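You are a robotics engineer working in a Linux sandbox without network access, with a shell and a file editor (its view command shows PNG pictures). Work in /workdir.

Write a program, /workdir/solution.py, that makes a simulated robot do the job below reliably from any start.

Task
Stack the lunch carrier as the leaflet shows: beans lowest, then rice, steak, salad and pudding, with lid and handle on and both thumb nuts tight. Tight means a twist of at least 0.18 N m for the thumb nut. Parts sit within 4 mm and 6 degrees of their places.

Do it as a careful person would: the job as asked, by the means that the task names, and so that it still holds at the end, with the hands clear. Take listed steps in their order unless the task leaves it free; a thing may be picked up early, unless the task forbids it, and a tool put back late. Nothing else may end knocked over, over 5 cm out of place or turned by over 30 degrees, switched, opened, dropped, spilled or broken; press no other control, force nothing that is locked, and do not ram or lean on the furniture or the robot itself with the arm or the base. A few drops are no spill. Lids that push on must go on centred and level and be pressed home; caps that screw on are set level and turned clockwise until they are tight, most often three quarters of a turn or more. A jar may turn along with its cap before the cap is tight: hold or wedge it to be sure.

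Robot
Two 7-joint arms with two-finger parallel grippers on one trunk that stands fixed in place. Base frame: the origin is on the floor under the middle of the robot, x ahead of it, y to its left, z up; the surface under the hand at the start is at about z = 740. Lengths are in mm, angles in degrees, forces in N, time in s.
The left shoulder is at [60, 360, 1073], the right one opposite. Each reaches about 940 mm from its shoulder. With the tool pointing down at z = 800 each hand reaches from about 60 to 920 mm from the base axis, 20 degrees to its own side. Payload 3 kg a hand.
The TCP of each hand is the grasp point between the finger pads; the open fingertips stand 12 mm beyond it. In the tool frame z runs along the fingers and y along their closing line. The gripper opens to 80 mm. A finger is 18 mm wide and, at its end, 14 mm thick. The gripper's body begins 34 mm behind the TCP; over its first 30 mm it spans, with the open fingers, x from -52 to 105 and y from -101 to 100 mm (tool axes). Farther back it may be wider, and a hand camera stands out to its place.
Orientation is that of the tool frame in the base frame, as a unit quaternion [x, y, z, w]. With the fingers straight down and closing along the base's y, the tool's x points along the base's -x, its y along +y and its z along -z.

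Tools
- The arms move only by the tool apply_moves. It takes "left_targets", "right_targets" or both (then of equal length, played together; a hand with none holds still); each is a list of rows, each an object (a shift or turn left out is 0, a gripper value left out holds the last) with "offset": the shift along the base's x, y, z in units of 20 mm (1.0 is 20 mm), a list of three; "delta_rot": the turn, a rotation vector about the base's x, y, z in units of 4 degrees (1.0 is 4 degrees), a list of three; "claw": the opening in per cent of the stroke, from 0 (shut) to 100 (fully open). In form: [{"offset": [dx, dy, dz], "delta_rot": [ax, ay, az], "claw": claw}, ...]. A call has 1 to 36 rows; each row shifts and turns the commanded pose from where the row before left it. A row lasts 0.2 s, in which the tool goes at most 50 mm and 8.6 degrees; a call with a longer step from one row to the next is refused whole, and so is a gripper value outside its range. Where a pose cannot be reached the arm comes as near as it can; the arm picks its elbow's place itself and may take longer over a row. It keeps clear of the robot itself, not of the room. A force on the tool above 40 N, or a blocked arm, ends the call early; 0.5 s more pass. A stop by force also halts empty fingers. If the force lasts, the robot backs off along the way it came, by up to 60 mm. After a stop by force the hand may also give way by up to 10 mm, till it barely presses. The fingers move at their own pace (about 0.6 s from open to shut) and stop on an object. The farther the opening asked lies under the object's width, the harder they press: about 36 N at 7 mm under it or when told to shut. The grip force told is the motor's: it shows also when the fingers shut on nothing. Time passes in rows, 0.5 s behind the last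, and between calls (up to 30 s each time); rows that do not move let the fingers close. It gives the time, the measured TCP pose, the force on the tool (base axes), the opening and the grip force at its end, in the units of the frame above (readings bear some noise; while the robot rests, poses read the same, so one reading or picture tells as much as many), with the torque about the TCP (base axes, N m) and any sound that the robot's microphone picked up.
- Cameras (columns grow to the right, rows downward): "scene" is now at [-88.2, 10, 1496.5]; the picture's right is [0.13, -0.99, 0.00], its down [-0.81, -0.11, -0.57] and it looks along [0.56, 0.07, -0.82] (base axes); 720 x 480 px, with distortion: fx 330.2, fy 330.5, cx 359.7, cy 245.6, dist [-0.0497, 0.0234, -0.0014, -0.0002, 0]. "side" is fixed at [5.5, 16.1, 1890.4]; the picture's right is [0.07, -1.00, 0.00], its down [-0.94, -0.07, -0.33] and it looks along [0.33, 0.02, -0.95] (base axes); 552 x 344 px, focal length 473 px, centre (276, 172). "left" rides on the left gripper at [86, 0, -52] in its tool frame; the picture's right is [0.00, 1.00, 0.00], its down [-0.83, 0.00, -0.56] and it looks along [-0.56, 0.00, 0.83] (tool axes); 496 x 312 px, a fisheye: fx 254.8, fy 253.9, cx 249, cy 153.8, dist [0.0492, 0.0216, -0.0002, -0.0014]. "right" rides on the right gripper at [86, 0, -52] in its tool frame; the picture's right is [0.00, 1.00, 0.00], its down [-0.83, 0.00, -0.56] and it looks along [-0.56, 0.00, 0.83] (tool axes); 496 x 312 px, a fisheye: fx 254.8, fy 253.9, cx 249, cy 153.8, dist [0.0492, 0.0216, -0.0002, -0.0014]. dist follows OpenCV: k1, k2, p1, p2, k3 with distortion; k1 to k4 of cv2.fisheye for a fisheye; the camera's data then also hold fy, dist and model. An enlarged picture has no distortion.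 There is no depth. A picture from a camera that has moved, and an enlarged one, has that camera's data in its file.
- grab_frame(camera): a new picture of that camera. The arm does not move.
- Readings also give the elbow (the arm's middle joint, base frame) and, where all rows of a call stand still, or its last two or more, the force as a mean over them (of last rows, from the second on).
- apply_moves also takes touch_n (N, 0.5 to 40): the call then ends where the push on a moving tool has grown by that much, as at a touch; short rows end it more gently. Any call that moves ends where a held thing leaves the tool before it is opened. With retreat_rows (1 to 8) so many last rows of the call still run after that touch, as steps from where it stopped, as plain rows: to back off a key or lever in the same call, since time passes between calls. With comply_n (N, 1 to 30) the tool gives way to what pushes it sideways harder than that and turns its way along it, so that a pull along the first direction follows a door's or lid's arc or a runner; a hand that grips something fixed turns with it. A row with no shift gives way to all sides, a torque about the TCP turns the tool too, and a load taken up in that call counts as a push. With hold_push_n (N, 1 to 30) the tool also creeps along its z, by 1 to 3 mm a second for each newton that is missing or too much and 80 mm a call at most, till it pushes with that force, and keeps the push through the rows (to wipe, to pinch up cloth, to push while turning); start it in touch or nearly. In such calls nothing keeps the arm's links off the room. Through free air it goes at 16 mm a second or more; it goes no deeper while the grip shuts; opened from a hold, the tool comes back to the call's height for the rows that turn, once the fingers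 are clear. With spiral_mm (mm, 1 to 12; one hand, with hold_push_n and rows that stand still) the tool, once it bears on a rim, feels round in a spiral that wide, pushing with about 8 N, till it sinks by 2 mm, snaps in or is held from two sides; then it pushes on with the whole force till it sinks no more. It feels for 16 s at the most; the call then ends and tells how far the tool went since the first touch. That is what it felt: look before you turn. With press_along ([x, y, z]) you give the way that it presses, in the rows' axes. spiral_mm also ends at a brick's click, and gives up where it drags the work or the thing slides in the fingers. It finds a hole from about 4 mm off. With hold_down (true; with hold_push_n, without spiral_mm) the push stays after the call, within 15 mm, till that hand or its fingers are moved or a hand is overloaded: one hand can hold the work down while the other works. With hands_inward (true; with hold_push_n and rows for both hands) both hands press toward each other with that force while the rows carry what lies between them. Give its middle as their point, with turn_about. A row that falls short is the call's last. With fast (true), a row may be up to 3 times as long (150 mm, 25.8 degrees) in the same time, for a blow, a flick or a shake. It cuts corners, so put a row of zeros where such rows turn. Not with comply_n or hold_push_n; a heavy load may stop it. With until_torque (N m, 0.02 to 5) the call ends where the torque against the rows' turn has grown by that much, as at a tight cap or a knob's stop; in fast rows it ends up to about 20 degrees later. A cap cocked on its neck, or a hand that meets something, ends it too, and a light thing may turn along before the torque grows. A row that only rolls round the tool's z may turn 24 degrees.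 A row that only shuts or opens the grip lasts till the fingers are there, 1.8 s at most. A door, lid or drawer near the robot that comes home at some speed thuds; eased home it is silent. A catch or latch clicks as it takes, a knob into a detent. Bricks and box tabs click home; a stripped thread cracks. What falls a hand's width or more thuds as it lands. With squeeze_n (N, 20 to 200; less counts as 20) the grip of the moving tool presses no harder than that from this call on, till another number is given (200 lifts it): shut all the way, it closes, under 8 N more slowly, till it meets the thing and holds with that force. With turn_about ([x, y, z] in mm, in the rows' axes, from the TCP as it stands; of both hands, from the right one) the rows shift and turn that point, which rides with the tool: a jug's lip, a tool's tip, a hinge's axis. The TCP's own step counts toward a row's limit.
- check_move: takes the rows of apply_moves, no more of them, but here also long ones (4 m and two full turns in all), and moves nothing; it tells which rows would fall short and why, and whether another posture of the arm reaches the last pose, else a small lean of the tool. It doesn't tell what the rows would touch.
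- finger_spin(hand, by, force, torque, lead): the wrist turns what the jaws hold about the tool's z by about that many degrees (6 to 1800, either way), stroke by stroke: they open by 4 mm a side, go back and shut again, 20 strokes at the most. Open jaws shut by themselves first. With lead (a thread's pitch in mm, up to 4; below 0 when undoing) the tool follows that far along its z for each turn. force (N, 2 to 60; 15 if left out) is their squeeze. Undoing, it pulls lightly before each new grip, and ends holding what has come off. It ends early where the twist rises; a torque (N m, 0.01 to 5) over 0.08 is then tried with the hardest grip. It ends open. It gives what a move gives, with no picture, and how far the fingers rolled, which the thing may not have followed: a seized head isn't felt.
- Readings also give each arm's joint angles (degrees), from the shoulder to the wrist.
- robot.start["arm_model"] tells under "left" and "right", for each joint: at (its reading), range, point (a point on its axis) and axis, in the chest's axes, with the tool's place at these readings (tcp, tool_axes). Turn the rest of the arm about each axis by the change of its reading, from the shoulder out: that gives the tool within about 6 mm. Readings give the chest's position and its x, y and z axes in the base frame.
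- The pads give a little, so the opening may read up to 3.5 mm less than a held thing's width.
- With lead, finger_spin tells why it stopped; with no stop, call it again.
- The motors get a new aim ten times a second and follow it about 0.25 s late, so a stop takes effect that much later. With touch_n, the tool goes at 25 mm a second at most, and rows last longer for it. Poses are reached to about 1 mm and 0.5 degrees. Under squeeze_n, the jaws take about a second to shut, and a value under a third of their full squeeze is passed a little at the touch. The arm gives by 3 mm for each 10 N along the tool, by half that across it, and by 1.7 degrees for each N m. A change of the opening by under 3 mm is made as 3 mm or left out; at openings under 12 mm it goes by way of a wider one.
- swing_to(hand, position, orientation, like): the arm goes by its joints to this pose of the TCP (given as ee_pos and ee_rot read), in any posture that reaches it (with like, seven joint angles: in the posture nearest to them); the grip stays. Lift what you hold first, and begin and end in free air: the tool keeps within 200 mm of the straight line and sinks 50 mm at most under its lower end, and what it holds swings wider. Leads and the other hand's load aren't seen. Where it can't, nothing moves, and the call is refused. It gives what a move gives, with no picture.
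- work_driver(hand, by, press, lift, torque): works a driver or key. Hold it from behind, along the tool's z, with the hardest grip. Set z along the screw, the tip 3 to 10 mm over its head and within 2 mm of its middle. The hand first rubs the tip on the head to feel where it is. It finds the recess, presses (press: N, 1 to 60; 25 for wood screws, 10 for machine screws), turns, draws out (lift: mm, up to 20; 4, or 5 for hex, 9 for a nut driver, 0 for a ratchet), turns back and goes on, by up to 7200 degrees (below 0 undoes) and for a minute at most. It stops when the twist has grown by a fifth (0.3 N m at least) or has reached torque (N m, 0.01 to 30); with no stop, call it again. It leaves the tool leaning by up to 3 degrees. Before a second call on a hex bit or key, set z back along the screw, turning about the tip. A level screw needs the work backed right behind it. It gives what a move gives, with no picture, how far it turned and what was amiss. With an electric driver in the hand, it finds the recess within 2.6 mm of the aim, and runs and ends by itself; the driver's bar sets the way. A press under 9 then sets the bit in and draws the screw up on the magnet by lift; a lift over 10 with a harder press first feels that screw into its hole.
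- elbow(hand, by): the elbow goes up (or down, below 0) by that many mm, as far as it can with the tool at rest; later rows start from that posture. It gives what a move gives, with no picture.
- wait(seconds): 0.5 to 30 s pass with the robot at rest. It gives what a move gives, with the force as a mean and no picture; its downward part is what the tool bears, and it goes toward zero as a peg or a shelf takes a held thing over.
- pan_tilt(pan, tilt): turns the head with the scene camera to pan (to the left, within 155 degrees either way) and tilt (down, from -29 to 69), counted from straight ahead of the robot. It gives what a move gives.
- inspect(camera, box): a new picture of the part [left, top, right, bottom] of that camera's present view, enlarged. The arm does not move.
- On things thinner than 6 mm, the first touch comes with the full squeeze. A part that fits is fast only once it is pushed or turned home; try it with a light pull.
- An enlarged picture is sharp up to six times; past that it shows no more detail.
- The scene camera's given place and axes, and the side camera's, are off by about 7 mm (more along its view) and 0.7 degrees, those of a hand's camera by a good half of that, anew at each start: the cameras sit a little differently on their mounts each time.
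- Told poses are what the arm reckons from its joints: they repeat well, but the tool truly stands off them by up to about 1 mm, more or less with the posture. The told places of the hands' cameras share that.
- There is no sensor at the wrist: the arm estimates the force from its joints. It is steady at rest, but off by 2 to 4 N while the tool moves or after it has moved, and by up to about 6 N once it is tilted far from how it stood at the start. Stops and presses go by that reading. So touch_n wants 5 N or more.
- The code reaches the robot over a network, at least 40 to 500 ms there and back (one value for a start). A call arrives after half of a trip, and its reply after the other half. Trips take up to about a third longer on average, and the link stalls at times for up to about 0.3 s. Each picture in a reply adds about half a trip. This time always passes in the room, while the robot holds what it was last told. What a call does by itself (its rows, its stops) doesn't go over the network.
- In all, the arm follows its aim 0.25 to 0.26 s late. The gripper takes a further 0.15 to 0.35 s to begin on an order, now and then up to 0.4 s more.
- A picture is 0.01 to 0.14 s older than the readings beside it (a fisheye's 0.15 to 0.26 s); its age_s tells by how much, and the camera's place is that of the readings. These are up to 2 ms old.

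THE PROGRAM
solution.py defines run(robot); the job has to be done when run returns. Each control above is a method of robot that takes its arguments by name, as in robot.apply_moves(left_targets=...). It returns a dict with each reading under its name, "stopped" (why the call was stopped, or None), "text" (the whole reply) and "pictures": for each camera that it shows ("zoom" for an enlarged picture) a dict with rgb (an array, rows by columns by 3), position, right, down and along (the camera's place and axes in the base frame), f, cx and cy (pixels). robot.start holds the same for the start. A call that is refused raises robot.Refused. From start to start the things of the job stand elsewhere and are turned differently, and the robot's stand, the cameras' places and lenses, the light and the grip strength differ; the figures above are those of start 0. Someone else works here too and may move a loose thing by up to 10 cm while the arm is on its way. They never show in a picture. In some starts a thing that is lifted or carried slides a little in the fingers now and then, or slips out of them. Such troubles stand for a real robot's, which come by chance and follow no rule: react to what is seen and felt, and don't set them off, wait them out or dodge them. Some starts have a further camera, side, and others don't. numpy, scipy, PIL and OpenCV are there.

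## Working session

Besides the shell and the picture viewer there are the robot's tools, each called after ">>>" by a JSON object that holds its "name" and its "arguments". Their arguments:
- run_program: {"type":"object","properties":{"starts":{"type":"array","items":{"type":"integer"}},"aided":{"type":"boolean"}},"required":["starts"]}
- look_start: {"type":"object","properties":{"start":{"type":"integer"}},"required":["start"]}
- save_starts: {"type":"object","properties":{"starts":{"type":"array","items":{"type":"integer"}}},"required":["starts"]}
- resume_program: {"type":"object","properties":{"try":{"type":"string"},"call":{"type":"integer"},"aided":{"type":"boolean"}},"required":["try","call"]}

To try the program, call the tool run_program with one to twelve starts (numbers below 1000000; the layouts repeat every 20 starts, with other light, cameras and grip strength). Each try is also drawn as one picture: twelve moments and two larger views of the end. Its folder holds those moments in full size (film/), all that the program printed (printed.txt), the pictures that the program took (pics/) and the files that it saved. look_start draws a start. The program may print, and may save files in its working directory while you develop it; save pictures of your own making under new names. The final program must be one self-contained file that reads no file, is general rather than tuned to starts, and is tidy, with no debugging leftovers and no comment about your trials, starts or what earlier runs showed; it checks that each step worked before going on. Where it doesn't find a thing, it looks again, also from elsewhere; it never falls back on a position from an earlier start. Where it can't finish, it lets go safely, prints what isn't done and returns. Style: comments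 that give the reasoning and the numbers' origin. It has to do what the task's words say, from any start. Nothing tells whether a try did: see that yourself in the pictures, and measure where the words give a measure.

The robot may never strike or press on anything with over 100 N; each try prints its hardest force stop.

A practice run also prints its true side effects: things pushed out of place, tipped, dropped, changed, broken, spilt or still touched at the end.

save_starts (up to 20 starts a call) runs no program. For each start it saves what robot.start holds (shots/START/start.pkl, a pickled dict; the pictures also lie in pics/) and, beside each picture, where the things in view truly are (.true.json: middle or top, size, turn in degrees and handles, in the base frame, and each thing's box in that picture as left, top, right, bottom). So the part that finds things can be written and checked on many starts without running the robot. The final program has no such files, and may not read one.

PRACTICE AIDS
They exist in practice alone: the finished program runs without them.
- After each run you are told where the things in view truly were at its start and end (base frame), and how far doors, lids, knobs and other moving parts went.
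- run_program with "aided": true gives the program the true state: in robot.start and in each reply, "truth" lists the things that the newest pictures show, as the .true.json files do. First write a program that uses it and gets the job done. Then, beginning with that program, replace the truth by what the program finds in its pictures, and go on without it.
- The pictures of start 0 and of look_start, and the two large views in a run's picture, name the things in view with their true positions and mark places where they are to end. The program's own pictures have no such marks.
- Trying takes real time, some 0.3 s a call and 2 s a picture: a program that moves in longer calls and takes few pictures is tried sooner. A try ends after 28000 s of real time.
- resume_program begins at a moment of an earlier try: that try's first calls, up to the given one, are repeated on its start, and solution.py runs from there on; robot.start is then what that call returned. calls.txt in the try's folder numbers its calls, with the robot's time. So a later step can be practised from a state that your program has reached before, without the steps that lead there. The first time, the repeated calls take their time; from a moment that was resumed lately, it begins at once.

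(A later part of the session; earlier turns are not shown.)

```bash
cd /workdir && cat src/e_scene.py src/f_plan.py
```

```text
# --------------------------------------------------------------------------------------------
# What stands where
# --------------------------------------------------------------------------------------------

TABLE = 740.0    # about; the hands' cameras measure it
HIGH = 330.0     # travel height of the TCP over the table: a held pan clears rods and leaflet by 25
ROUGH = (2.5, 1.5, 1.0, 0.6, 0.6)    # mm within which a fit seeks its edges, round by round
FINE = (1.0, 0.6, 0.5)


class Thing:
    """Something on the table. pose is where it was last; known says whether it is still there."""

    def __init__(self, name, shape, seat=None):
        self.name, self.shape = name, shape
        self.seat = seat    # height of its underside in the finished carrier
        self.pose, self.known = None, False
        self.plan = None    # how it came onto the rods
        self.turns = 0.0    # of a nut: how far it has been run down


def parts():
    """The parts in the leaflet's order. Pans nest 4 mm deep, so they follow every 38 mm."""
    pans = [("bean pan", (0.40, 0.20, -0.55), (1.13, 0.10, -1.00)),       # red
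            ("rice pan", (0.00, -0.05, 0.65), (-0.40, -0.68, -0.70)),     # blue
            ("steak pan", (0.40, 0.24, -0.29), (0.18, 0.90, -0.25)),      # yellow
            ("salad pan", (-0.10, 0.70, 0.25), (-0.65, 0.43, -0.80)),     # green
            ("pudding pan", (0.59, 0.77, -0.33), (-0.02, -0.04, 0.20))]   # white
    return ([Thing(name, Pan(food, wall), 7 + 38 * k) for k, (name, food, wall) in enumerate(pans)]
            + [Thing("lid", Lid(), 195), Thing("handle", Handle(), 219)]
            + [Thing(f"{which} thumb nut", Nut(), 225) for which in ("first", "second")])


class Scene:
    """The arms and the things on the table, and the ways of finding those."""

    def __init__(self, robot):
        self.link = Link(robot)
        self.arms = [Arm(self.link, name) for name in ("left", "right")]
        self.table = TABLE
        self.stack, self.leaflet = Thing("frame", Stack()), Thing("leaflet", Leaflet())
        self.loose = parts()
        self.free_rods = [ROD, -ROD]
        self.ground = np.zeros((0, 2), np.float32)    # places where things stood: surely table
        self.bias = np.zeros(3)    # by how much the scene camera's places are off
        self.working = None        # the arm that is over the table

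    def things(self):
        return [self.stack, *self.loose, self.leaflet]

    def obstacles(self, but=None):
        return [(t.shape, t.pose) for t in self.things() if t.known and t is not but]

    def tall_things(self, but=None):
        return [(t.shape, t.pose) for t in (self.stack, self.leaflet) if t.known and t is not but]

    def at_turn_of(self, part):
        """The obstacles as they will be when a part's turn comes; the frame is the first."""
        turn = self.loose.index(part)
        layers = self.stack.shape.layers + [(p.shape, p.seat * UP) for p in self.loose[:turn]]
        later = [t for t in (*self.loose[turn + 1:], self.leaflet) if t.known]
        return [(Stack(layers), self.stack.pose)] + [(t.shape, t.pose) for t in later]

    def inland(self, points):
        """How far points lie inside the area that is surely table; below 0 outside it."""
        outline = cv2.convexHull(self.ground)
        return np.array([cv2.pointPolygonTest(outline, (float(x), float(y)), True) for x, y, _ in points])

    def stands(self, thing):
        """Whether a thing stands upright on the table."""
        return tilt_of(thing.pose) < 3 and thing.pose[2, 3] < self.table + 3

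    # ---- Getting about ----

    def by_turns(self):
        """Both arms, first the one that is over the table."""
        return self.arms[::-1] if self.working is self.arms[1] else self.arms

    def park(self, arm):
        arm.rise(self.table + HIGH)
        arm.swing(arm.around(55, 400, self.table + 480))

    def travel(self, arm, pose):
        """Bring the hand high over a pose, with the other arm out of the way."""
        if self.working is not arm:
            self.park(self.arms[arm is self.arms[0]])
            self.working = arm
        arm.rise(self.table + HIGH)
        arm.swing(raised(pose, self.table + HIGH))

    # ---- Finding things ----

    def top_view(self):
        """The table by the scene camera. Arms raised straight ahead hide the least of it."""
        for arm in self.by_turns():
            arm.rise(self.table + HIGH)
            arm.swing(arm.around(0, 380, self.table + 560))
        self.working = None
        self.link.call("pan_tilt", pan=0, tilt=52)
        boxes = [(x, y, x + 210, y + 140) for x in (45, 255, 465) for y in (100, 240)]
        views = [View(self.link.zoom("scene", box)) for box in boxes]
        for view in views:
            view.pose = shifted(view.pose, self.bias)
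        return TopView(views, self.table)

    def survey(self):
        """Find all that stands upright on the table. What isn't seen may merely be hidden."""
        view = self.top_view()
        found = [(score, thing, pose) for thing in self.things()
                 for score, pose in view.find(thing.shape) if score > 0.45]
        found += [(0.0, thing, thing.pose) for thing in self.things() if thing.known]
        for thing in self.things():
            thing.known = False
        for score, thing, pose in sorted(found, key=lambda f: -f[0]):
            if not thing.known and all(apart(pose, place) > shape.core + thing.shape.core
                                       for shape, place in self.obstacles()):
                # The frame looks the same half a turn on, but its rods must keep their names.
                if thing is self.stack and thing.pose is not None and dot(pose[:3, 0], thing.pose[:3, 0]) < 0:
                    pose = turned(pose, 180)
                thing.pose, thing.known = pose, True
        self.ground = np.float32([*self.ground, *(pose[:2, 3] for _, pose in self.obstacles(self.leaflet))])
        trace("surveyed", None, scene=self)
        return view

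    def locate(self, arm, shape, guess, doubt, sigma=(5, 5, 1, 0.3, 0.3, 5)):
        """Fit a shape, up to doubt mm from a guess, in a picture by the hand's camera."""
        views = [arm.look(arm.outline(shape, guess), doubt)]
        turns = np.linspace(-0.3, 0.3, 11) * doubt if len(shape.yaws) > 1 else [0]
        guess = scan(shape, views, turns_of(guess, turns), max(1.0, doubt / 20), doubt)[0][1]
        return Fit(shape, views, guess, sigma, ROUGH, pivot=rigid(guess[:3, 3]))

    def viewpoints(self, arm, place):
        """Up to three high poses from which a hand's camera sees a place from different sides."""
        poses = np.array([arm.within_reach(pointing_down(*place[:2], self.table + HIGH, yaw) @ rigid((70, 0, 0)))
                          for yaw in range(0, 360, 30)])
        eyes, (x, y, z) = (poses @ LENS)[:, :3, 3], (placed(inverse(poses), [place])[:, 0] - LENS[:3, 3]).T
        # The camera sees from straight below itself to its own fingers, 50 degrees on.
        good = (np.abs(np.degrees(np.arctan2(-x, z)) - 27) < 15) & (np.abs(y) < 0.5 * z)
        good &= np.isfinite(arm.strain(poses, self.tall_things()))
        for shape, pose in self.tall_things():
            if gap(place, [(shape, pose)]) > 0:
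                good &= ~hidden(apply(inverse(pose), eyes), apply(inverse(pose), place), shape.bulk)
        poses = sorted(poses[good], key=lambda pose: arm.posture(pose)[0][6])
        return [poses[k] for k in sorted({round(t * (len(poses) - 1)) for t in (0.1, 0.5, 0.9)} if poses else [])]

    def views_of(self, place, margin):
        """Pictures of a place from several sides, by the hand that has the best view of it."""
        arm, poses = max(((arm, self.viewpoints(arm, place)) for arm in self.by_turns()), key=lambda o: len(o[1]))
        views = []
        for pose in poses:
            self.travel(arm, pose)
            arm.claw(80)
            views.append(arm.look(np.array([place]), margin))
        return views

    def calibrate(self, arm):
        """Find how a hand's camera really sits, from views of the frame and of its own fingers.

        Turning the hand shows the camera's offset from the tool's axis, the rods' length shows
        its tilt, and the fingers its height.
        """
        stack, views = self.stack, []
        arm.claw(80)
        fingers = Fingers(arm.read("grip_width"))
        for roll in (-75, 0, 75):
            over = pointing_down(*stack.pose[:2, 3], self.table + HIGH, 0)
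            joints = arm.posture(over)[0]
            self.travel(arm, turned(over, arm.side * (roll - 45 - joints[6])))
            arm.glide(arm.within_reach(raised(arm.pose, self.table + TIP + 50)))
            views.append(arm.look(np.vstack([arm.outline(stack.shape, stack.pose), arm.outline(fingers, arm.pose)]), 25))
        # First the fingers alone, in the tool's frame: they give the camera's place to a millimetre.
        for view in views:
            view.pose = LENS
        seen = Fit(fingers, views, scan(fingers, views, [np.eye(4)], 0.9, 13, 13)[0][1], (3, 3, 3, 0, 0, 0), FINE)
        mount, sights = inverse(seen.pose @ LENS) @ LENS, []
        for view in views:
            view.pose = view.told @ mount
            guess = scan(stack.shape, [view], turns_of(stack.pose, range(-8, 9, 2)), 1.5, 45)[0][1]
            sights.append((view, Fit(stack.shape, [view], guess, (8, 8, 5, 1, 1, 4), ROUGH).pose))
        start = raised(upright(*np.mean([pose[:3, 3] for _, pose in sights], 0), yaw_of(sights[1][1])), self.table)

        def cameras(x):
            return [inverse(view.told @ rigid(x[:3], x[3:6])) for view, _ in sights]

        def frame_seen(x):
            return [camera @ start @ rigid(x[6:9], (0, 0, x[9])) for camera in cameras(x)]

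        def all_seen(x):
            return frame_seen(x) + [inverse(LENS @ rigid(x[:3], x[3:6]))] * len(sights)

        x, sigma = np.zeros(10), np.array([5, 5, 5, 0.5, 0.5, 0.5, 20, 20, 2, 5])
        x[:3] = mount[:3, 3]
        probes = ([Probes(stack.shape, view, pose).search(0.8) for view, pose in sights]
                  + [Probes(fingers, view, view.tool).search(0.8) for view in views])
        for _ in range(6):
            x = adjust(probes, all_seen, x, sigma)
        for reach in ROUGH[1:]:
            arm.mount, stack.pose = rigid(x[:3], x[3:6]), start @ rigid(x[6:9], (0, 0, x[9]))
            for view, _ in sights:
                view.pose = view.told @ arm.mount
            probes = ([Probes(stack.shape, view, stack.pose).search(reach) for view, _ in sights]
                      + [Probes(fingers, view, view.tool).search(reach) for view, _ in sights])
            x = adjust(probes, all_seen, x, sigma)
        shares = [float(p.hits().mean()) if len(p.points) else 0.0 for p in probes]
        trace("calibrated", arm, x=x, shares=shares, probes=probes)
        if min(shares) < 0.6:
            raise Setback("the views of the frame don't agree")
        self.table = stack.pose[2, 3]


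# --------------------------------------------------------------------------------------------
# Choosing hands, grips and ways
# --------------------------------------------------------------------------------------------

LOW = 60.0       # a part is lifted so far to pass over the others, which are 44 mm tall at most

# goal is the part's pose in the frame's own frame.
Plan = collections.namedtuple("Plan", "strain arm grip goal")
NO_PLAN = Plan(np.inf, None, None, None)


class Planner:
    def __init__(self, scene):
        self.scene = scene

    def picking(self, arm, thing, grip, obstacles):
        """The strain of taking a thing by a grip, with the way down to it."""
        tool = thing.pose @ grip.pose
        own = gap(placed(tool, HAND_BALLS[:, :3]), [(thing.shape, thing.pose)]) - HAND_BALLS[:, 3]
        if lean_of(tool) > 35 or hand_height(tool) < self.scene.table + 3 or own.min() < 0:
            return np.inf
        near = tool @ rigid((0, 0, -45))
        way = [tool] + [arm.within_reach(shifted(near, z * UP)) for z in (0, 55, 125)]
        return arm.strain(np.array(way), obstacles, grip.opening).max() + lean_of(tool) / 20

    def goals(self, part, grip, rods):
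        """The poses that the part may take on the frame."""
        if not isinstance(part.shape, Nut):
            return [upright(0, 0, part.seat, yaw) for yaw in (0, 180)]
        # The jaws close across the rods' line, clear of the handle's posts.
        return [upright(x, 0, part.seat, yaw - yaw_of(grip.pose)) for x in rods for yaw in (0, 180)]

    def threading(self, arm, part, grip, goal, frames, obstacles):
        """The strain of threading a part, for each of many poses of the frame."""
        way = [raised(goal, z) @ grip.pose for z in np.linspace(part.seat, TIP + 20, 4)]
        if isinstance(part.shape, Nut):
            way += [pointing_down(*goal[:2, 3], way[0][2, 3], yaw_of(way[0]) + a) for a in (-60, 60)]
        return np.max([arm.strain(frames @ tool, obstacles) for tool in way], 0)

    def plan(self, part):
        """The easiest way to bring a part straight onto the frame; its arm is None if there is none."""
        scene, best, obstacles = self.scene, NO_PLAN, self.scene.at_turn_of(part)
        for arm, grip in itertools.product(scene.arms, part.shape.grips) if scene.stands(part) else []:
            pick = self.picking(arm, part, grip, obstacles) + 0.05 * (arm is not scene.working)
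            for goal in self.goals(part, grip, scene.free_rods) if pick < best.strain else []:
                first, last = (arm.posture(pose @ grip.pose)[0][6] for pose in (part.pose, scene.stack.pose @ goal))
                strain = pick + abs(last - first) / 2000 + self.threading(
                    arm, part, grip, goal, scene.stack.pose[None], scene.tall_things())[0]
                if strain < best.strain:
                    best = Plan(strain, arm, grip, goal)
        return best

    def threading_at_best(self, arms, part, rods, frames, obstacles):
        """The least strain with which one of the arms threads a part, for many poses of the frame."""
        grips = part.shape.grips[:3] if isinstance(part.shape, Nut) else part.shape.grips
        return np.min([self.threading(arm, part, grip, goal, frames, obstacles)
                       for arm in arms for grip in grips for goal in self.goals(part, grip, rods)], 0)

    def prospect(self, thing, places):
        """The strain still to come, if the thing is put at each of these places."""
        scene, tall = self.scene, self.scene.tall_things(thing)
        if thing is scene.stack:
            pan, lid, handle, nut = scene.loose[0], *scene.loose[-4:-1]
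            jobs = [(pan, []), (lid, []), (handle, []), (nut, [ROD]), (nut, [-ROD])]
            return np.max([self.threading_at_best(scene.arms, *job, places, tall) for job in jobs], 0)
        places = np.array([upright(*p[:2, 3], scene.table, yaw_of(p)) for p in places])
        grips = [grip for grip in thing.shape.grips if lean_of(grip.pose) < 1][:4]
        then = scene.at_turn_of(thing)
        return np.min([arm.strain(places @ grip.pose, then) + onward for arm in scene.arms for onward in
                       self.threading_at_best([arm], thing, scene.free_rods, scene.stack.pose[None], tall)
                       for grip in grips], 0)

    def misplaced(self):
        """The first thing that has to be moved while the frame is still empty and light, if any."""
        scene = self.scene
        if self.prospect(scene.stack, scene.stack.pose[None])[0] > 1.2:
            return scene.stack
        return next((part for part in scene.loose if part.known and self.plan(part) is NO_PLAN), None)

    # ---- Moving a thing on the table ----

    def stance(self, shape, held):
        """The tool pose that sets a held part on the table as upright as the hand's bulk allows.

        The part's middle is then over the origin, and the fingers lean toward x.
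        """
        up, back = held[:3, 2], -UP
        full = math.degrees(math.acos(np.clip(dot(up, back), -1, 1)))
        # A part that is quite upside down is turned over with the camera going up.
        axis = unit(np.cross(back, up if full < 150 else (1, 0, 0)))
        for lean in np.arange(min(full, 100), -5, -5):
            tool = pointing_down(0, 0, 0, 0) @ rigid(turn=-lean * axis)
            tool = turned(tool, -math.degrees(math.atan2(tool[1, 2], tool[0, 2])))
            hull = apply(tool @ held, shape.hull)
            tool = shifted(tool, (*-hull[:, :2].mean(0), self.scene.table - hull[:, 2].min()))
            if hand_height(tool) > self.scene.table + 4:
                break
        return tool

    def spot(self, arm, thing, held, opening):
        """Where to set a held thing down: (cost, tool pose). Near, roomy and easy to go on from."""
        scene, stance = self.scene, self.stance(thing.shape, held)
        others = scene.obstacles(thing)
        # A part that is let go at a tilt falls flat, and needs room for that.
        room = 6 + min(tilt_of(stance @ held), 60)
        spots = (grid(25, 600, 700, 0).reshape(-1, 3) + (600, 0, scene.table + 5))
        spots = spots[(scene.inland(spots) > 0) & (gap(spots, others) > thing.shape.core + room)]
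        spots = spots[np.argsort(np.linalg.norm(spots - thing.pose[:3, 3], axis=1))][:240]
        headings = np.degrees(np.arctan2(*(spots - arm.shoulder)[:, 1::-1].T))
        tools = np.array([upright(x, y, 0, heading + a) @ stance for (x, y, _), heading in zip(spots, headings)
                          for a in range(0, 360, 30)]).reshape(-1, 4, 4)
        cost = (tightness(gap(placed(tools @ held, thing.shape.hull), others).min(1) - room, 50)
                + np.linalg.norm((tools @ held - thing.pose)[:, :2, 3], axis=1) / 400)
        for more in (lambda t: arm.strain(t, others, opening), lambda t: 2 * self.prospect(thing, t @ held)):
            tools, cost = tools[np.isfinite(cost)], cost[np.isfinite(cost)]
            if not len(tools):
                return np.inf, None
            cost = cost + more(tools)
        return cost.min(), tools[cost.argmin()]

    def hold(self, thing):
        """The arm and the grip with which a thing is best moved to a spot, and set upright there."""
        options = []
        for arm, grip in itertools.product(self.scene.arms, thing.shape.holds):
            strain = self.picking(arm, thing, grip, self.scene.obstacles(thing))
            if strain < np.inf:
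                held = inverse(grip.pose)
                options.append((strain + (tilt_of(self.stance(thing.shape, held) @ held) / 22) ** 2, arm, grip))
        best = np.inf, None, None
        for arm in self.scene.arms:
            for cost, _, grip in sorted((o for o in options if o[1] is arm), key=lambda o: o[0])[:3]:
                if cost < best[0]:
                    cost += self.spot(arm, thing, inverse(grip.pose), grip.opening)[0]
                    best = min(best, (cost, arm, grip), key=lambda o: o[0])
        trace("hold", best[1], part=thing, cost=best[0], grip=best[2])
        if best[1] is None:
            raise Setback(f"neither hand can move the {thing.name}")
        return best[1:]

    # ---- Carrying ----

    def passable(self, arm, thing, way):
        """Whether the arm and the part in its hand get past everything on this way."""
        others = self.scene.obstacles(thing)
        return (np.isfinite(arm.strain(way[1:], others)).all()
                and gap(placed(way[1:] @ arm.held, thing.shape.hull), self.scene.tall_things(thing)).min() > 18)

    def exposure(self, arm, thing, way):
        """From 0 to 1 for each tool pose: how near to other things the held part would fall."""
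        shadow = placed(way @ arm.held, thing.shape.hull) * (1, 1, 0) + (self.scene.table + 3) * UP
        near = np.clip(1 - gap(shadow, self.scene.obstacles(thing)).min(1) / 60, 0, 1)
        return np.where(self.scene.inland((way @ arm.held)[:, :3, 3]) < -30, 1.0, near)

    def foot(self, arm, thing, target):
        """Where the held part rises on its way to a high pose, or None if right here.

        A careful carrier keeps it low as long as may be, and lifts it over bare table.
        """
        def length(way):
            return np.linalg.norm(np.diff((way @ arm.held)[:, :2, 3], axis=0), axis=1).sum()

        def risk(low, high):
            return (length(low) * (0.2 + self.exposure(arm, thing, low).mean())
                    + 600 * self.exposure(arm, thing, low[-1:])[0]
                    + 2 * length(high) * (0.5 + self.exposure(arm, thing, high).mean()))

        here = arm.pose
        best = risk(here[None], arm.arc(here, target, 10)), None
        for distance, angle in itertools.product((110, 145, 185, 230, 280), range(0, 360, 20)):
            foot = raised(shifted(target, upright(0, 0, 0, angle)[:3, 0] * distance), here[2, 3])
            low = arm.arc(here, foot, 14)
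            up = np.array([arm.within_reach(raised(foot, z)) for z in np.linspace(foot[2, 3], target[2, 3], 5)])
            cost = risk(low, arm.arc(foot, target, 6))
            if cost < best[0] and self.passable(arm, thing, np.vstack([low, up])):
                best = cost, foot
        return best[1]
```

```bash
cd /workdir && cat src/g_job.py
```

```text
# --------------------------------------------------------------------------------------------
# The job
# --------------------------------------------------------------------------------------------

TOUCH = 10.0     # N; the force reading may swing by 4 N either way in motion
TIGHT = 0.18     # N m, as the task asks
THREAD = 6.0     # mm over its seat at which a nut takes the thread; the pitch is 1 mm
# Shifts along the tool's x and y by which a part that catches is tried again; holes catch from
# 1.3 mm off. A picture leaves most doubt along x, which is the camera's line of sight.
FEEL = [(0, 0), (-1.3, 0), (1.3, 0), (0, 1.3), (0, -1.3), (-2.6, 0), (2.6, 0)]
SWEEP = 60.0     # degrees to either side that the fingers can turn a nut and miss the handle's post


class Job:
    def __init__(self, robot):
        self.scene = Scene(robot)
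        self.planner = Planner(self.scene)
        self.nuts = []          # the nuts that are on a rod
        self.cleared = False    # whether all things stand where they can be worked with

    # ---- Picking up and putting down ----

    def pick(self, arm, thing, grip):
        scene = self.scene
        scene.travel(arm, thing.pose @ grip.pose)
        arm.claw(grip.opening)
        for height, doubt in ((85, 35), (0, 6)):
            arm.glide(shifted(thing.pose @ grip.pose @ rigid((0, 0, -45)), height * UP), bend=True)
            fit = scene.locate(arm, thing.shape, thing.pose, doubt)
            trace("located", arm, thing=thing, fit=fit)
            if fit.share() < 0.45:
                thing.known = False
                raise Setback(f"the {thing.name} is not where it was")
            thing.pose = fit.pose
            if scene.stands(thing):
                thing.pose = upright(*fit.pose[:2, 3], scene.table, yaw_of(fit.pose))
        # From here on the fingers may shift it.
        thing.known = False
        if arm.glide(thing.pose @ grip.pose, 5, TOUCH):
            raise Setback(f"the fingers met something on their way to the {thing.name}")
        arm.claw(0)
        if abs(arm.read("grip_width") - grip.width) > 2.5:
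            width = arm.read("grip_width")
            arm.claw(grip.opening)
            raise Setback(f"the fingers shut to {width} mm on the {thing.name}")
        arm.held, arm.load = inverse(grip.pose), (thing, grip)
        arm.glide(shifted(arm.pose, LOW * UP), 15, bend=True)
        self.check_grip(arm)

    def check_grip(self, arm):
        """Measure how the part sits in the fingers; it may slide or swivel between the pads."""
        thing, grip = arm.load
        shape = thing.shape
        view = arm.look(arm.outline(shape, arm.pose @ arm.held), 8)
        # Whatever else it does, the jaws keep it centred along their closing line and square to it.
        shift, turn = step_between(np.eye(4), arm.held @ grip.pose)
        held = rigid(shift * (1, 0, 1), turn * (0, 1, 1)) @ inverse(grip.pose)
        rolls = range(-6, 7, 2) if len(shape.yaws) > 1 else [0]

        def fit_from(guess):
            return Fit(shape, [view], guess, (3, 0.7, 3, 1.2, 2, 3 * (len(rolls) > 1)), ROUGH, pivot=view.tool)

        fit = fit_from(view.tool @ held)
        if fit.share() < 0.72:
            poses = [view.tool @ rigid(turn=(0, pitch, roll)) @ held
                     for pitch in range(-9, 10, 3) for roll in rolls]
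            other = max((fit_from(pose) for _, pose in scan(shape, [view], poses, 1.2, 6, 7.2)[:3]), key=Fit.share)
            fit = other if other.share() > fit.share() + 0.05 else fit
        trace("held", arm, thing=thing, fit=fit, before=arm.held,
              slid=np.concatenate(step_between(np.eye(4), inverse(view.tool) @ fit.pose @ inverse(arm.held))))
        if fit.share() < 0.4:
            raise Setback(f"the {thing.name} has shifted in the fingers")
        arm.held = inverse(view.tool) @ fit.pose

    def carry_up(self, arm, target):
        """Bring the held part to a pose higher than all things."""
        foot = self.planner.foot(arm, arm.load[0], target)
        if foot is not None:
            arm.swing(foot)
        arm.glide(raised(arm.pose, target[2, 3]), 48, bend=True)
        arm.swing(target)

    def release(self, arm):
        (thing, grip), pose = arm.load, arm.pose @ arm.held
        thing.pose, arm.held = pose, None
        arm.claw(grip.opening)

    def set_down(self, arm):
        """Put the held part on a free spot, as upright as can be, and draw the hand back."""
        scene, (thing, grip) = self.scene, arm.load
        tool = self.planner.spot(arm, thing, arm.held, grip.opening)[1]
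        if tool is None:
            raise Setback(f"there is no room for the {thing.name}")
        trace("spot", arm, at=(tool @ arm.held)[:3, 3], lean=lean_of(tool), tilt=tilt_of(tool @ arm.held))
        over = raised(tool, tool[2, 3] + LOW)
        if self.planner.passable(arm, thing, arm.arc(arm.pose, over, 14)):
            arm.swing(over)
        else:
            self.carry_up(arm, raised(tool, scene.table + HIGH))
            arm.glide(over, bend=True)
        arm.glide(shifted(tool, 8 * UP), 15)
        arm.glide(shifted(tool, -UP), 3, TOUCH)
        self.release(arm)
        thing.known = scene.stands(thing)
        arm.glide(arm.pose @ rigid((0, 0, -45)), 15, bend=True)

    def move_aside(self, thing):
        """Move a thing to where it can be worked with."""
        arm, grip = self.planner.hold(thing)
        self.pick(arm, thing, grip)
        self.set_down(arm)

    # ---- Threading a part onto the rods ----

    def measure_rods(self, part, plan):
        """Measure the rods from two sides, with the empty hand that will thread."""
        scene, stack, arm = self.scene, self.scene.stack, plan.arm

        def aside(y):
            over = stack.pose @ pointing_down(0, 0, TIP + 55, yaw_of(plan.goal @ plan.grip.pose))
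            return arm.within_reach(over @ rigid((0, y, 0)))

        scene.travel(arm, aside(75))
        arm.claw(16)
        arm.glide(aside(75))
        fit = scene.locate(arm, stack.shape, stack.pose, 25)
        trace("stack", arm, thing=stack, fit=fit)
        if fit.share() < 0.45:
            stack.known = False
            raise Setback("the frame is not where it was")
        stack.pose = upright(*fit.pose[:2, 3], scene.table, yaw_of(fit.pose))
        low = max(TIP - 40, stack.shape.height + 3)
        tips = [Tips([x], low) for x in sorted(apply(plan.goal, part.shape.holes)[:, 0], reverse=True)]
        views = [[arm.look(arm.outline(tip, stack.pose), 8)] for tip in tips]
        arm.glide(aside(-75))
        places = []
        for tip, seen in zip(tips, views):
            seen.append(arm.look(arm.outline(tip, stack.pose), 8))
            fit = Fit(tip, seen, scan(tip, seen, [stack.pose], 0.4, 2.8)[0][1], (2, 2, 1, 0, 0, 0), FINE)
            trace("rod", arm, thing=stack, fit=fit, off=(fit.pose - stack.pose)[:3, 3])
            if fit.share() < 0.45:
                raise Setback("a rod's tip can't be made out")
            places.append(apply(inverse(stack.pose) @ fit.pose, (0, 0, 0)))
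        turn = math.degrees((places[0][1] - places[-1][1]) / (2 * ROD))
        stack.pose = stack.pose @ upright(*np.mean(places, 0), turn)
        trace("rods", arm, pose=stack.pose)

    def check_frame(self, arm):
        """Make sure, looking past the held part, that nobody has moved the frame meanwhile."""
        stack = self.scene.stack
        view = arm.look(arm.outline(stack.shape, stack.pose), 8)
        screens = [(arm.load[0].shape, view.tool @ arm.held)]
        fit = Fit(stack.shape, [view], stack.pose, (2, 2, 1, 0.3, 0.3, 1), ROUGH, screens)
        trace("frame", arm, thing=stack, fit=fit, n=len(fit.hits))
        if fit.share() < 0.45:
            stack.known = False
            raise Setback("the frame has been moved")

    def thread(self, arm, goal):
        """Lower the held part over the rods' tips, until they stand 9 mm in its holes."""
        stack, part = self.scene.stack, arm.load[0]
        holes = part.shape.holes
        at_tips = stack.pose @ raised(goal, TIP - holes[0][2])

        def holding_at(z):
            return shifted(aim, z * UP) @ inverse(arm.held)

        def holes_off():
            self.check_grip(arm)
            return apply(arm.pose @ arm.held, holes) - apply(aim, holes)

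        aim = at_tips
        self.carry_up(arm, holding_at(holes[0][2] + 22))
        arm.rows([{}])
        self.check_frame(arm)
        for shift in FEEL:
            aim = shifted(at_tips, arm.pose[:3, :2] @ shift * (1, 1, 0))
            arm.glide(holding_at(12))
            for _ in range(3):
                # A short move ends within 0.5 mm.
                miss = np.abs(holes_off()[:, :2]).max()
                trace("aligned", arm, miss=miss)
                if miss > 0.7:
                    arm.glide(holding_at(6))
                if miss < 2:
                    break
            arm.glide(holding_at(-9), 2.5, TOUCH)
            off = holes_off()
            trace("entered", arm, off=off, shift=shift)
            if off[:, 2].max() < -4 and np.abs(off[:, :2]).max() < 3.5:
                return
            arm.glide(shifted(arm.pose, 18 * UP))
        raise Setback(f"the {part.name} catches on a rod's tip")

    def lower(self, arm, goal):
        """Slide the held part down the rods until it rests."""
        seat = shifted(self.scene.stack.pose @ goal, 0.5 * UP)
        # A pan's foot nests only if it is centred more closely than the rods hold it.
        for x, y in ((0, 0), (0, 0), (1, 0), (-1, 0), (0, 1), (0, -1), (1, 1), (-1, -1)):
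            arm.glide(seat @ rigid((x, y, 0)) @ inverse(arm.held), 5, TOUCH)
            self.check_grip(arm)
            height = (arm.pose @ arm.held)[2, 3] - seat[2, 3]
            trace("lowered", arm, off=height)
            if height < 2.2:
                return
            arm.glide(shifted(arm.pose, 4 * UP))
        raise Setback(f"the {arm.load[0].name} sticks on the rods")

    def is_seated(self, arm, part, goal):
        seat = self.scene.stack.pose @ goal
        arm.glide(shifted(arm.pose, 40 * UP), bend=True)
        fit = self.scene.locate(arm, part.shape, seat, 5, (3, 3, 2, 1, 1, 3))
        shift = fit.pose[:3, 3] - seat[:3, 3]
        trace("seated", arm, thing=part, fit=fit, shift=shift)
        return fit.share() > 0.4 and np.abs(shift).max() < 3

    # ---- The thumb nuts ----

    def over_nut(self, nut, height, roll=0.0):
        """The tool's pose over a nut on its rod; without a roll, the jaws close across the handle."""
        yaw = yaw_of(self.scene.stack.pose @ nut.plan.goal @ nut.plan.grip.pose)
        return pointing_down(*nut.pose[:2, 3], nut.pose[2, 3] + height, yaw + roll)

    def find_carrier(self, arm):
        """Measure the carrier from over a nut, with the fingers above it."""
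        stack = self.scene.stack
        fit = self.scene.locate(arm, stack.shape, stack.pose, 40)
        trace("stack", arm, thing=stack, fit=fit)
        if fit.share() < 0.4:
            stack.known = False
            raise Setback("the carrier is not where it was")
        stack.pose = upright(*fit.pose[:2, 3], self.scene.table, yaw_of(fit.pose))

    def go_over(self, nut):
        """Bring the open fingers 50 mm over a nut on its rod, and measure the carrier."""
        scene, arm = self.scene, nut.plan.arm
        if scene.working is not arm or apart(arm.pose, nut.pose) > 20 or arm.pose[2, 3] < nut.pose[2, 3]:
            nut.pose = raised(scene.stack.pose @ nut.plan.goal, nut.pose[2, 3])
            scene.travel(arm, self.over_nut(nut, 0))
        arm.claw(36)
        arm.glide(raised(arm.pose, nut.pose[2, 3] + 65))
        arm.glide(self.over_nut(nut, 65))
        self.find_carrier(arm)
        nut.pose = raised(scene.stack.pose @ nut.plan.goal, nut.pose[2, 3])

    def go_round(self, nut):
        """From over a nut, lower the open fingers to either side of it."""
        arm = nut.plan.arm
        arm.glide(self.over_nut(nut, 40, -SWEEP))
        fit = self.scene.locate(arm, nut.shape, nut.pose, 5, (3, 3, 1, 0.3, 0.3, 0))
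        trace("round", arm, thing=nut, fit=fit)
        if fit.share() < 0.45:
            raise Setback(f"the {nut.name} can't be made out on its rod")
        nut.pose = upright(*fit.pose[:3, 3], 0)
        if arm.glide(self.over_nut(nut, 15, -SWEEP), 5, TOUCH):
            raise Setback(f"the fingers don't get round the {nut.name}")

    def grip_nut(self, nut):
        """With open fingers, roll back to the start of a stroke; then centre on the nut and shut.

        Off centre, each stroke would drag the carrier. Views from both ends of the roll fix the
        nut's place, and its height too.
        """
        arm = nut.plan.arm
        views = [arm.look(arm.outline(nut.shape, nut.pose), 4)]
        # Clockwise from above is a positive roll of a tool that points down.
        back = wrap(yaw_of(arm.pose) - yaw_of(self.over_nut(nut, 0))) - SWEEP
        arm.rows(arm.roll(back, 23) + [{}])
        views.append(arm.look(arm.outline(nut.shape, nut.pose), 4))
        fit = Fit(nut.shape, views, scan(nut.shape, views, [nut.pose], 1.0, 4)[0][1], (3, 3, 2, 0.3, 0.3, 0), ROUGH)
        trace("nut", arm, thing=nut, fit=fit, over=fit.pose[2, 3] - self.scene.table - nut.seat,
              off=(inverse(arm.pose) @ fit.pose)[:2, 3])
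        if fit.share() < 0.45:
            raise Setback(f"the {nut.name} is not between the fingers")
        nut.pose = upright(*fit.pose[:3, 3], 0)
        arm.glide(self.over_nut(nut, 15, SWEEP))
        arm.claw(0)

    def run_down(self, nut):
        """Turn a nut down to about half a turn short of its seat.

        Tightened alone, it would tip lid and handle and lift their other end off the thread.
        """
        arm, heights, turns = nut.plan.arm, [], [nut.turns]
        self.go_over(nut)
        self.go_round(nut)
        while nut.turns < THREAD - 0.7 and len(heights) < 9:
            self.grip_nut(nut)
            heights.append(nut.pose[2, 3])
            before = yaw_of(arm.pose)
            stopped = arm.rows(arm.roll(2 * SWEEP, 8), True, until_torque=0.45)
            nut.turns += wrap(before - yaw_of(arm.pose)) / 360
            turns.append(nut.turns)
            trace("stroke", arm, turns=nut.turns, stopped=stopped)
            arm.claw(36)
        # With a pitch of 1 mm it must have sunk by as many millimetres as it was given turns.
        given, sunk = turns[-2] - turns[0], heights[0] - heights[-1]
        if sunk < given - 1.2 or nut.turns < turns[0] + 0.1:
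            nut.turns = turns[0] + max(sunk, 0)
            raise Setback(f"the {nut.name} doesn't run down its thread")

    def turned_along(self, arm, nut):
        """By how many degrees the carrier has turned clockwise about a nut."""
        stack = self.scene.stack
        view = arm.look(arm.outline(stack.shape, stack.pose), 15)
        poses = [turned(nut.pose, -a) @ inverse(nut.pose) @ stack.pose for a in np.arange(-3, 18, 1.5)]
        score, pose = scan(stack.shape, [view], poses, 1.0, 3)[0]
        trace("along", arm, score=score, turn=wrap(yaw_of(stack.pose) - yaw_of(pose)))
        return wrap(yaw_of(stack.pose) - yaw_of(pose))

    def tighten(self, nut):
        """Turn a nut until its twist is surely over TIGHT. Returns how far the fingers turned.

        The twist is read from the joints: each reading scatters by 0.07 N m about an offset.
        So the offset is taken in free air, and the nut is turned in steps of 10 degrees until
        the mean of the last few readings is over the mark by three times its own scatter.
        """
        arm, twists = nut.plan.arm, []

        def step():
            arm.rows(arm.roll(10, 5) + [{}, {}], True, until_torque=0.6)
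            return arm.read("wrist_torque")[2]

        def is_tight():
            counts = np.arange(1, len(twists) + 1)
            return np.any(np.cumsum(twists[::-1]) / counts > TIGHT + 0.01 + 0.2 / np.sqrt(counts))

        self.go_over(nut)
        arm.glide(self.over_nut(nut, 65, SWEEP))
        idle = [step() for _ in range(12)]
        offset = np.mean(idle)
        trace("idle", arm, idle=idle)
        self.go_round(nut)
        for _ in range(10):
            self.grip_nut(nut)
            for _ in range(round(SWEEP / 5)):
                twists.append(step() - offset)
                trace("twist", arm, twist=twists[-1], offset=offset)
                # From about 0.3 N m on the carrier turns along, and it tips if that goes on.
                along = twists[-1] > 0.1 and self.turned_along(arm, nut) > 4
                if along or is_tight():
                    break
            arm.claw(36)
            if along or is_tight():
                self.go_over(nut)
            if is_tight():
                return 10 * len(twists)
            if along:
                self.go_round(nut)
        raise Setback(f"the {nut.name} doesn't get tight")

    def tighten_both(self):
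        """Tighten the nuts by turns, until one is found to be tight still."""
        for count, nut in enumerate(3 * self.nuts[::-1]):
            if self.tighten(nut) <= 50 and count > 0:
                return
        raise Setback("the thumb nuts don't stay tight")

    # ---- The whole ----

    def stack_part(self, part, plan):
        scene, arm, is_nut = self.scene, plan.arm, isinstance(part.shape, Nut)
        rest = shifted(plan.goal, THREAD * is_nut * UP)
        self.measure_rods(part, plan)
        self.pick(arm, part, plan.grip)
        self.thread(arm, plan.goal)
        self.lower(arm, rest)
        self.release(arm)
        if not self.is_seated(arm, part, rest):
            raise Setback(f"the {part.name} is not in its place")
        part.plan = plan
        if is_nut:
            scene.free_rods.remove(round(plan.goal[0, 3]))
            self.nuts.append(part)
        scene.stack.shape = Stack(scene.stack.shape.layers + [(part.shape, plan.goal[:3, 3])])
        scene.loose.remove(part)
        trace("checkpoint", None, job=self)

    def prepare(self):
        scene = self.scene
        scene.survey()
        surveyed = scene.stack.pose
        for arm in scene.arms[::-1]:
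            scene.calibrate(arm)
        scene.bias = (scene.stack.pose - surveyed)[:3, 3] * (1, 1, 0)
        for thing in [*scene.loose, scene.leaflet]:
            if thing.known:
                thing.pose = raised(shifted(thing.pose, scene.bias), scene.table)
        trace("checkpoint", None, job=self)

    def next_step(self):
        scene = self.scene
        for arm in scene.arms:
            if arm.held is not None:
                arm.rise(scene.table + HIGH)
                self.set_down(arm)
        if not all(thing.known for thing in [scene.stack, *scene.loose[:1]]):
            scene.survey()
        if not scene.stack.known:
            raise Setback("the frame can't be seen")
        if not self.cleared:
            thing = self.planner.misplaced()
            self.cleared = thing is None
            if thing is not None:
                self.move_aside(thing)
        elif self.nuts and self.nuts[-1].turns < THREAD - 0.7:
            self.run_down(self.nuts[-1])
            trace("checkpoint", None, job=self)
        elif not scene.loose:
            self.tighten_both()
            return True
        elif not scene.loose[0].known:
            raise Setback(f"the {scene.loose[0].name} can't be seen")
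        else:
            part, plan = scene.loose[0], self.planner.plan(scene.loose[0])
            trace("plan", plan.arm, part=part, plan=plan)
            if plan is NO_PLAN:
                self.move_aside(part)
            else:
                self.stack_part(part, plan)
        return False

    def run(self):
        scene, done, failures = self.scene, False, 0
        self.prepare()
        for _ in range(50):
            left = len(scene.loose)
            try:
                done = self.next_step()
            except Setback as setback:
                print("Setback:", setback)
                trace("setback " + str(setback), None, job=self, slip=isinstance(setback, Slip))
                failures += 1 - 0.7 * isinstance(setback, Slip)
            failures *= len(scene.loose) == left
            if done or failures >= 3:
                break
        for arm in scene.by_turns():
            scene.park(arm)
        print("Done." if done else "Not done: " + ", ".join([p.name for p in scene.loose] + ["tightening"]))


def run(robot):
    Job(robot).run()
```

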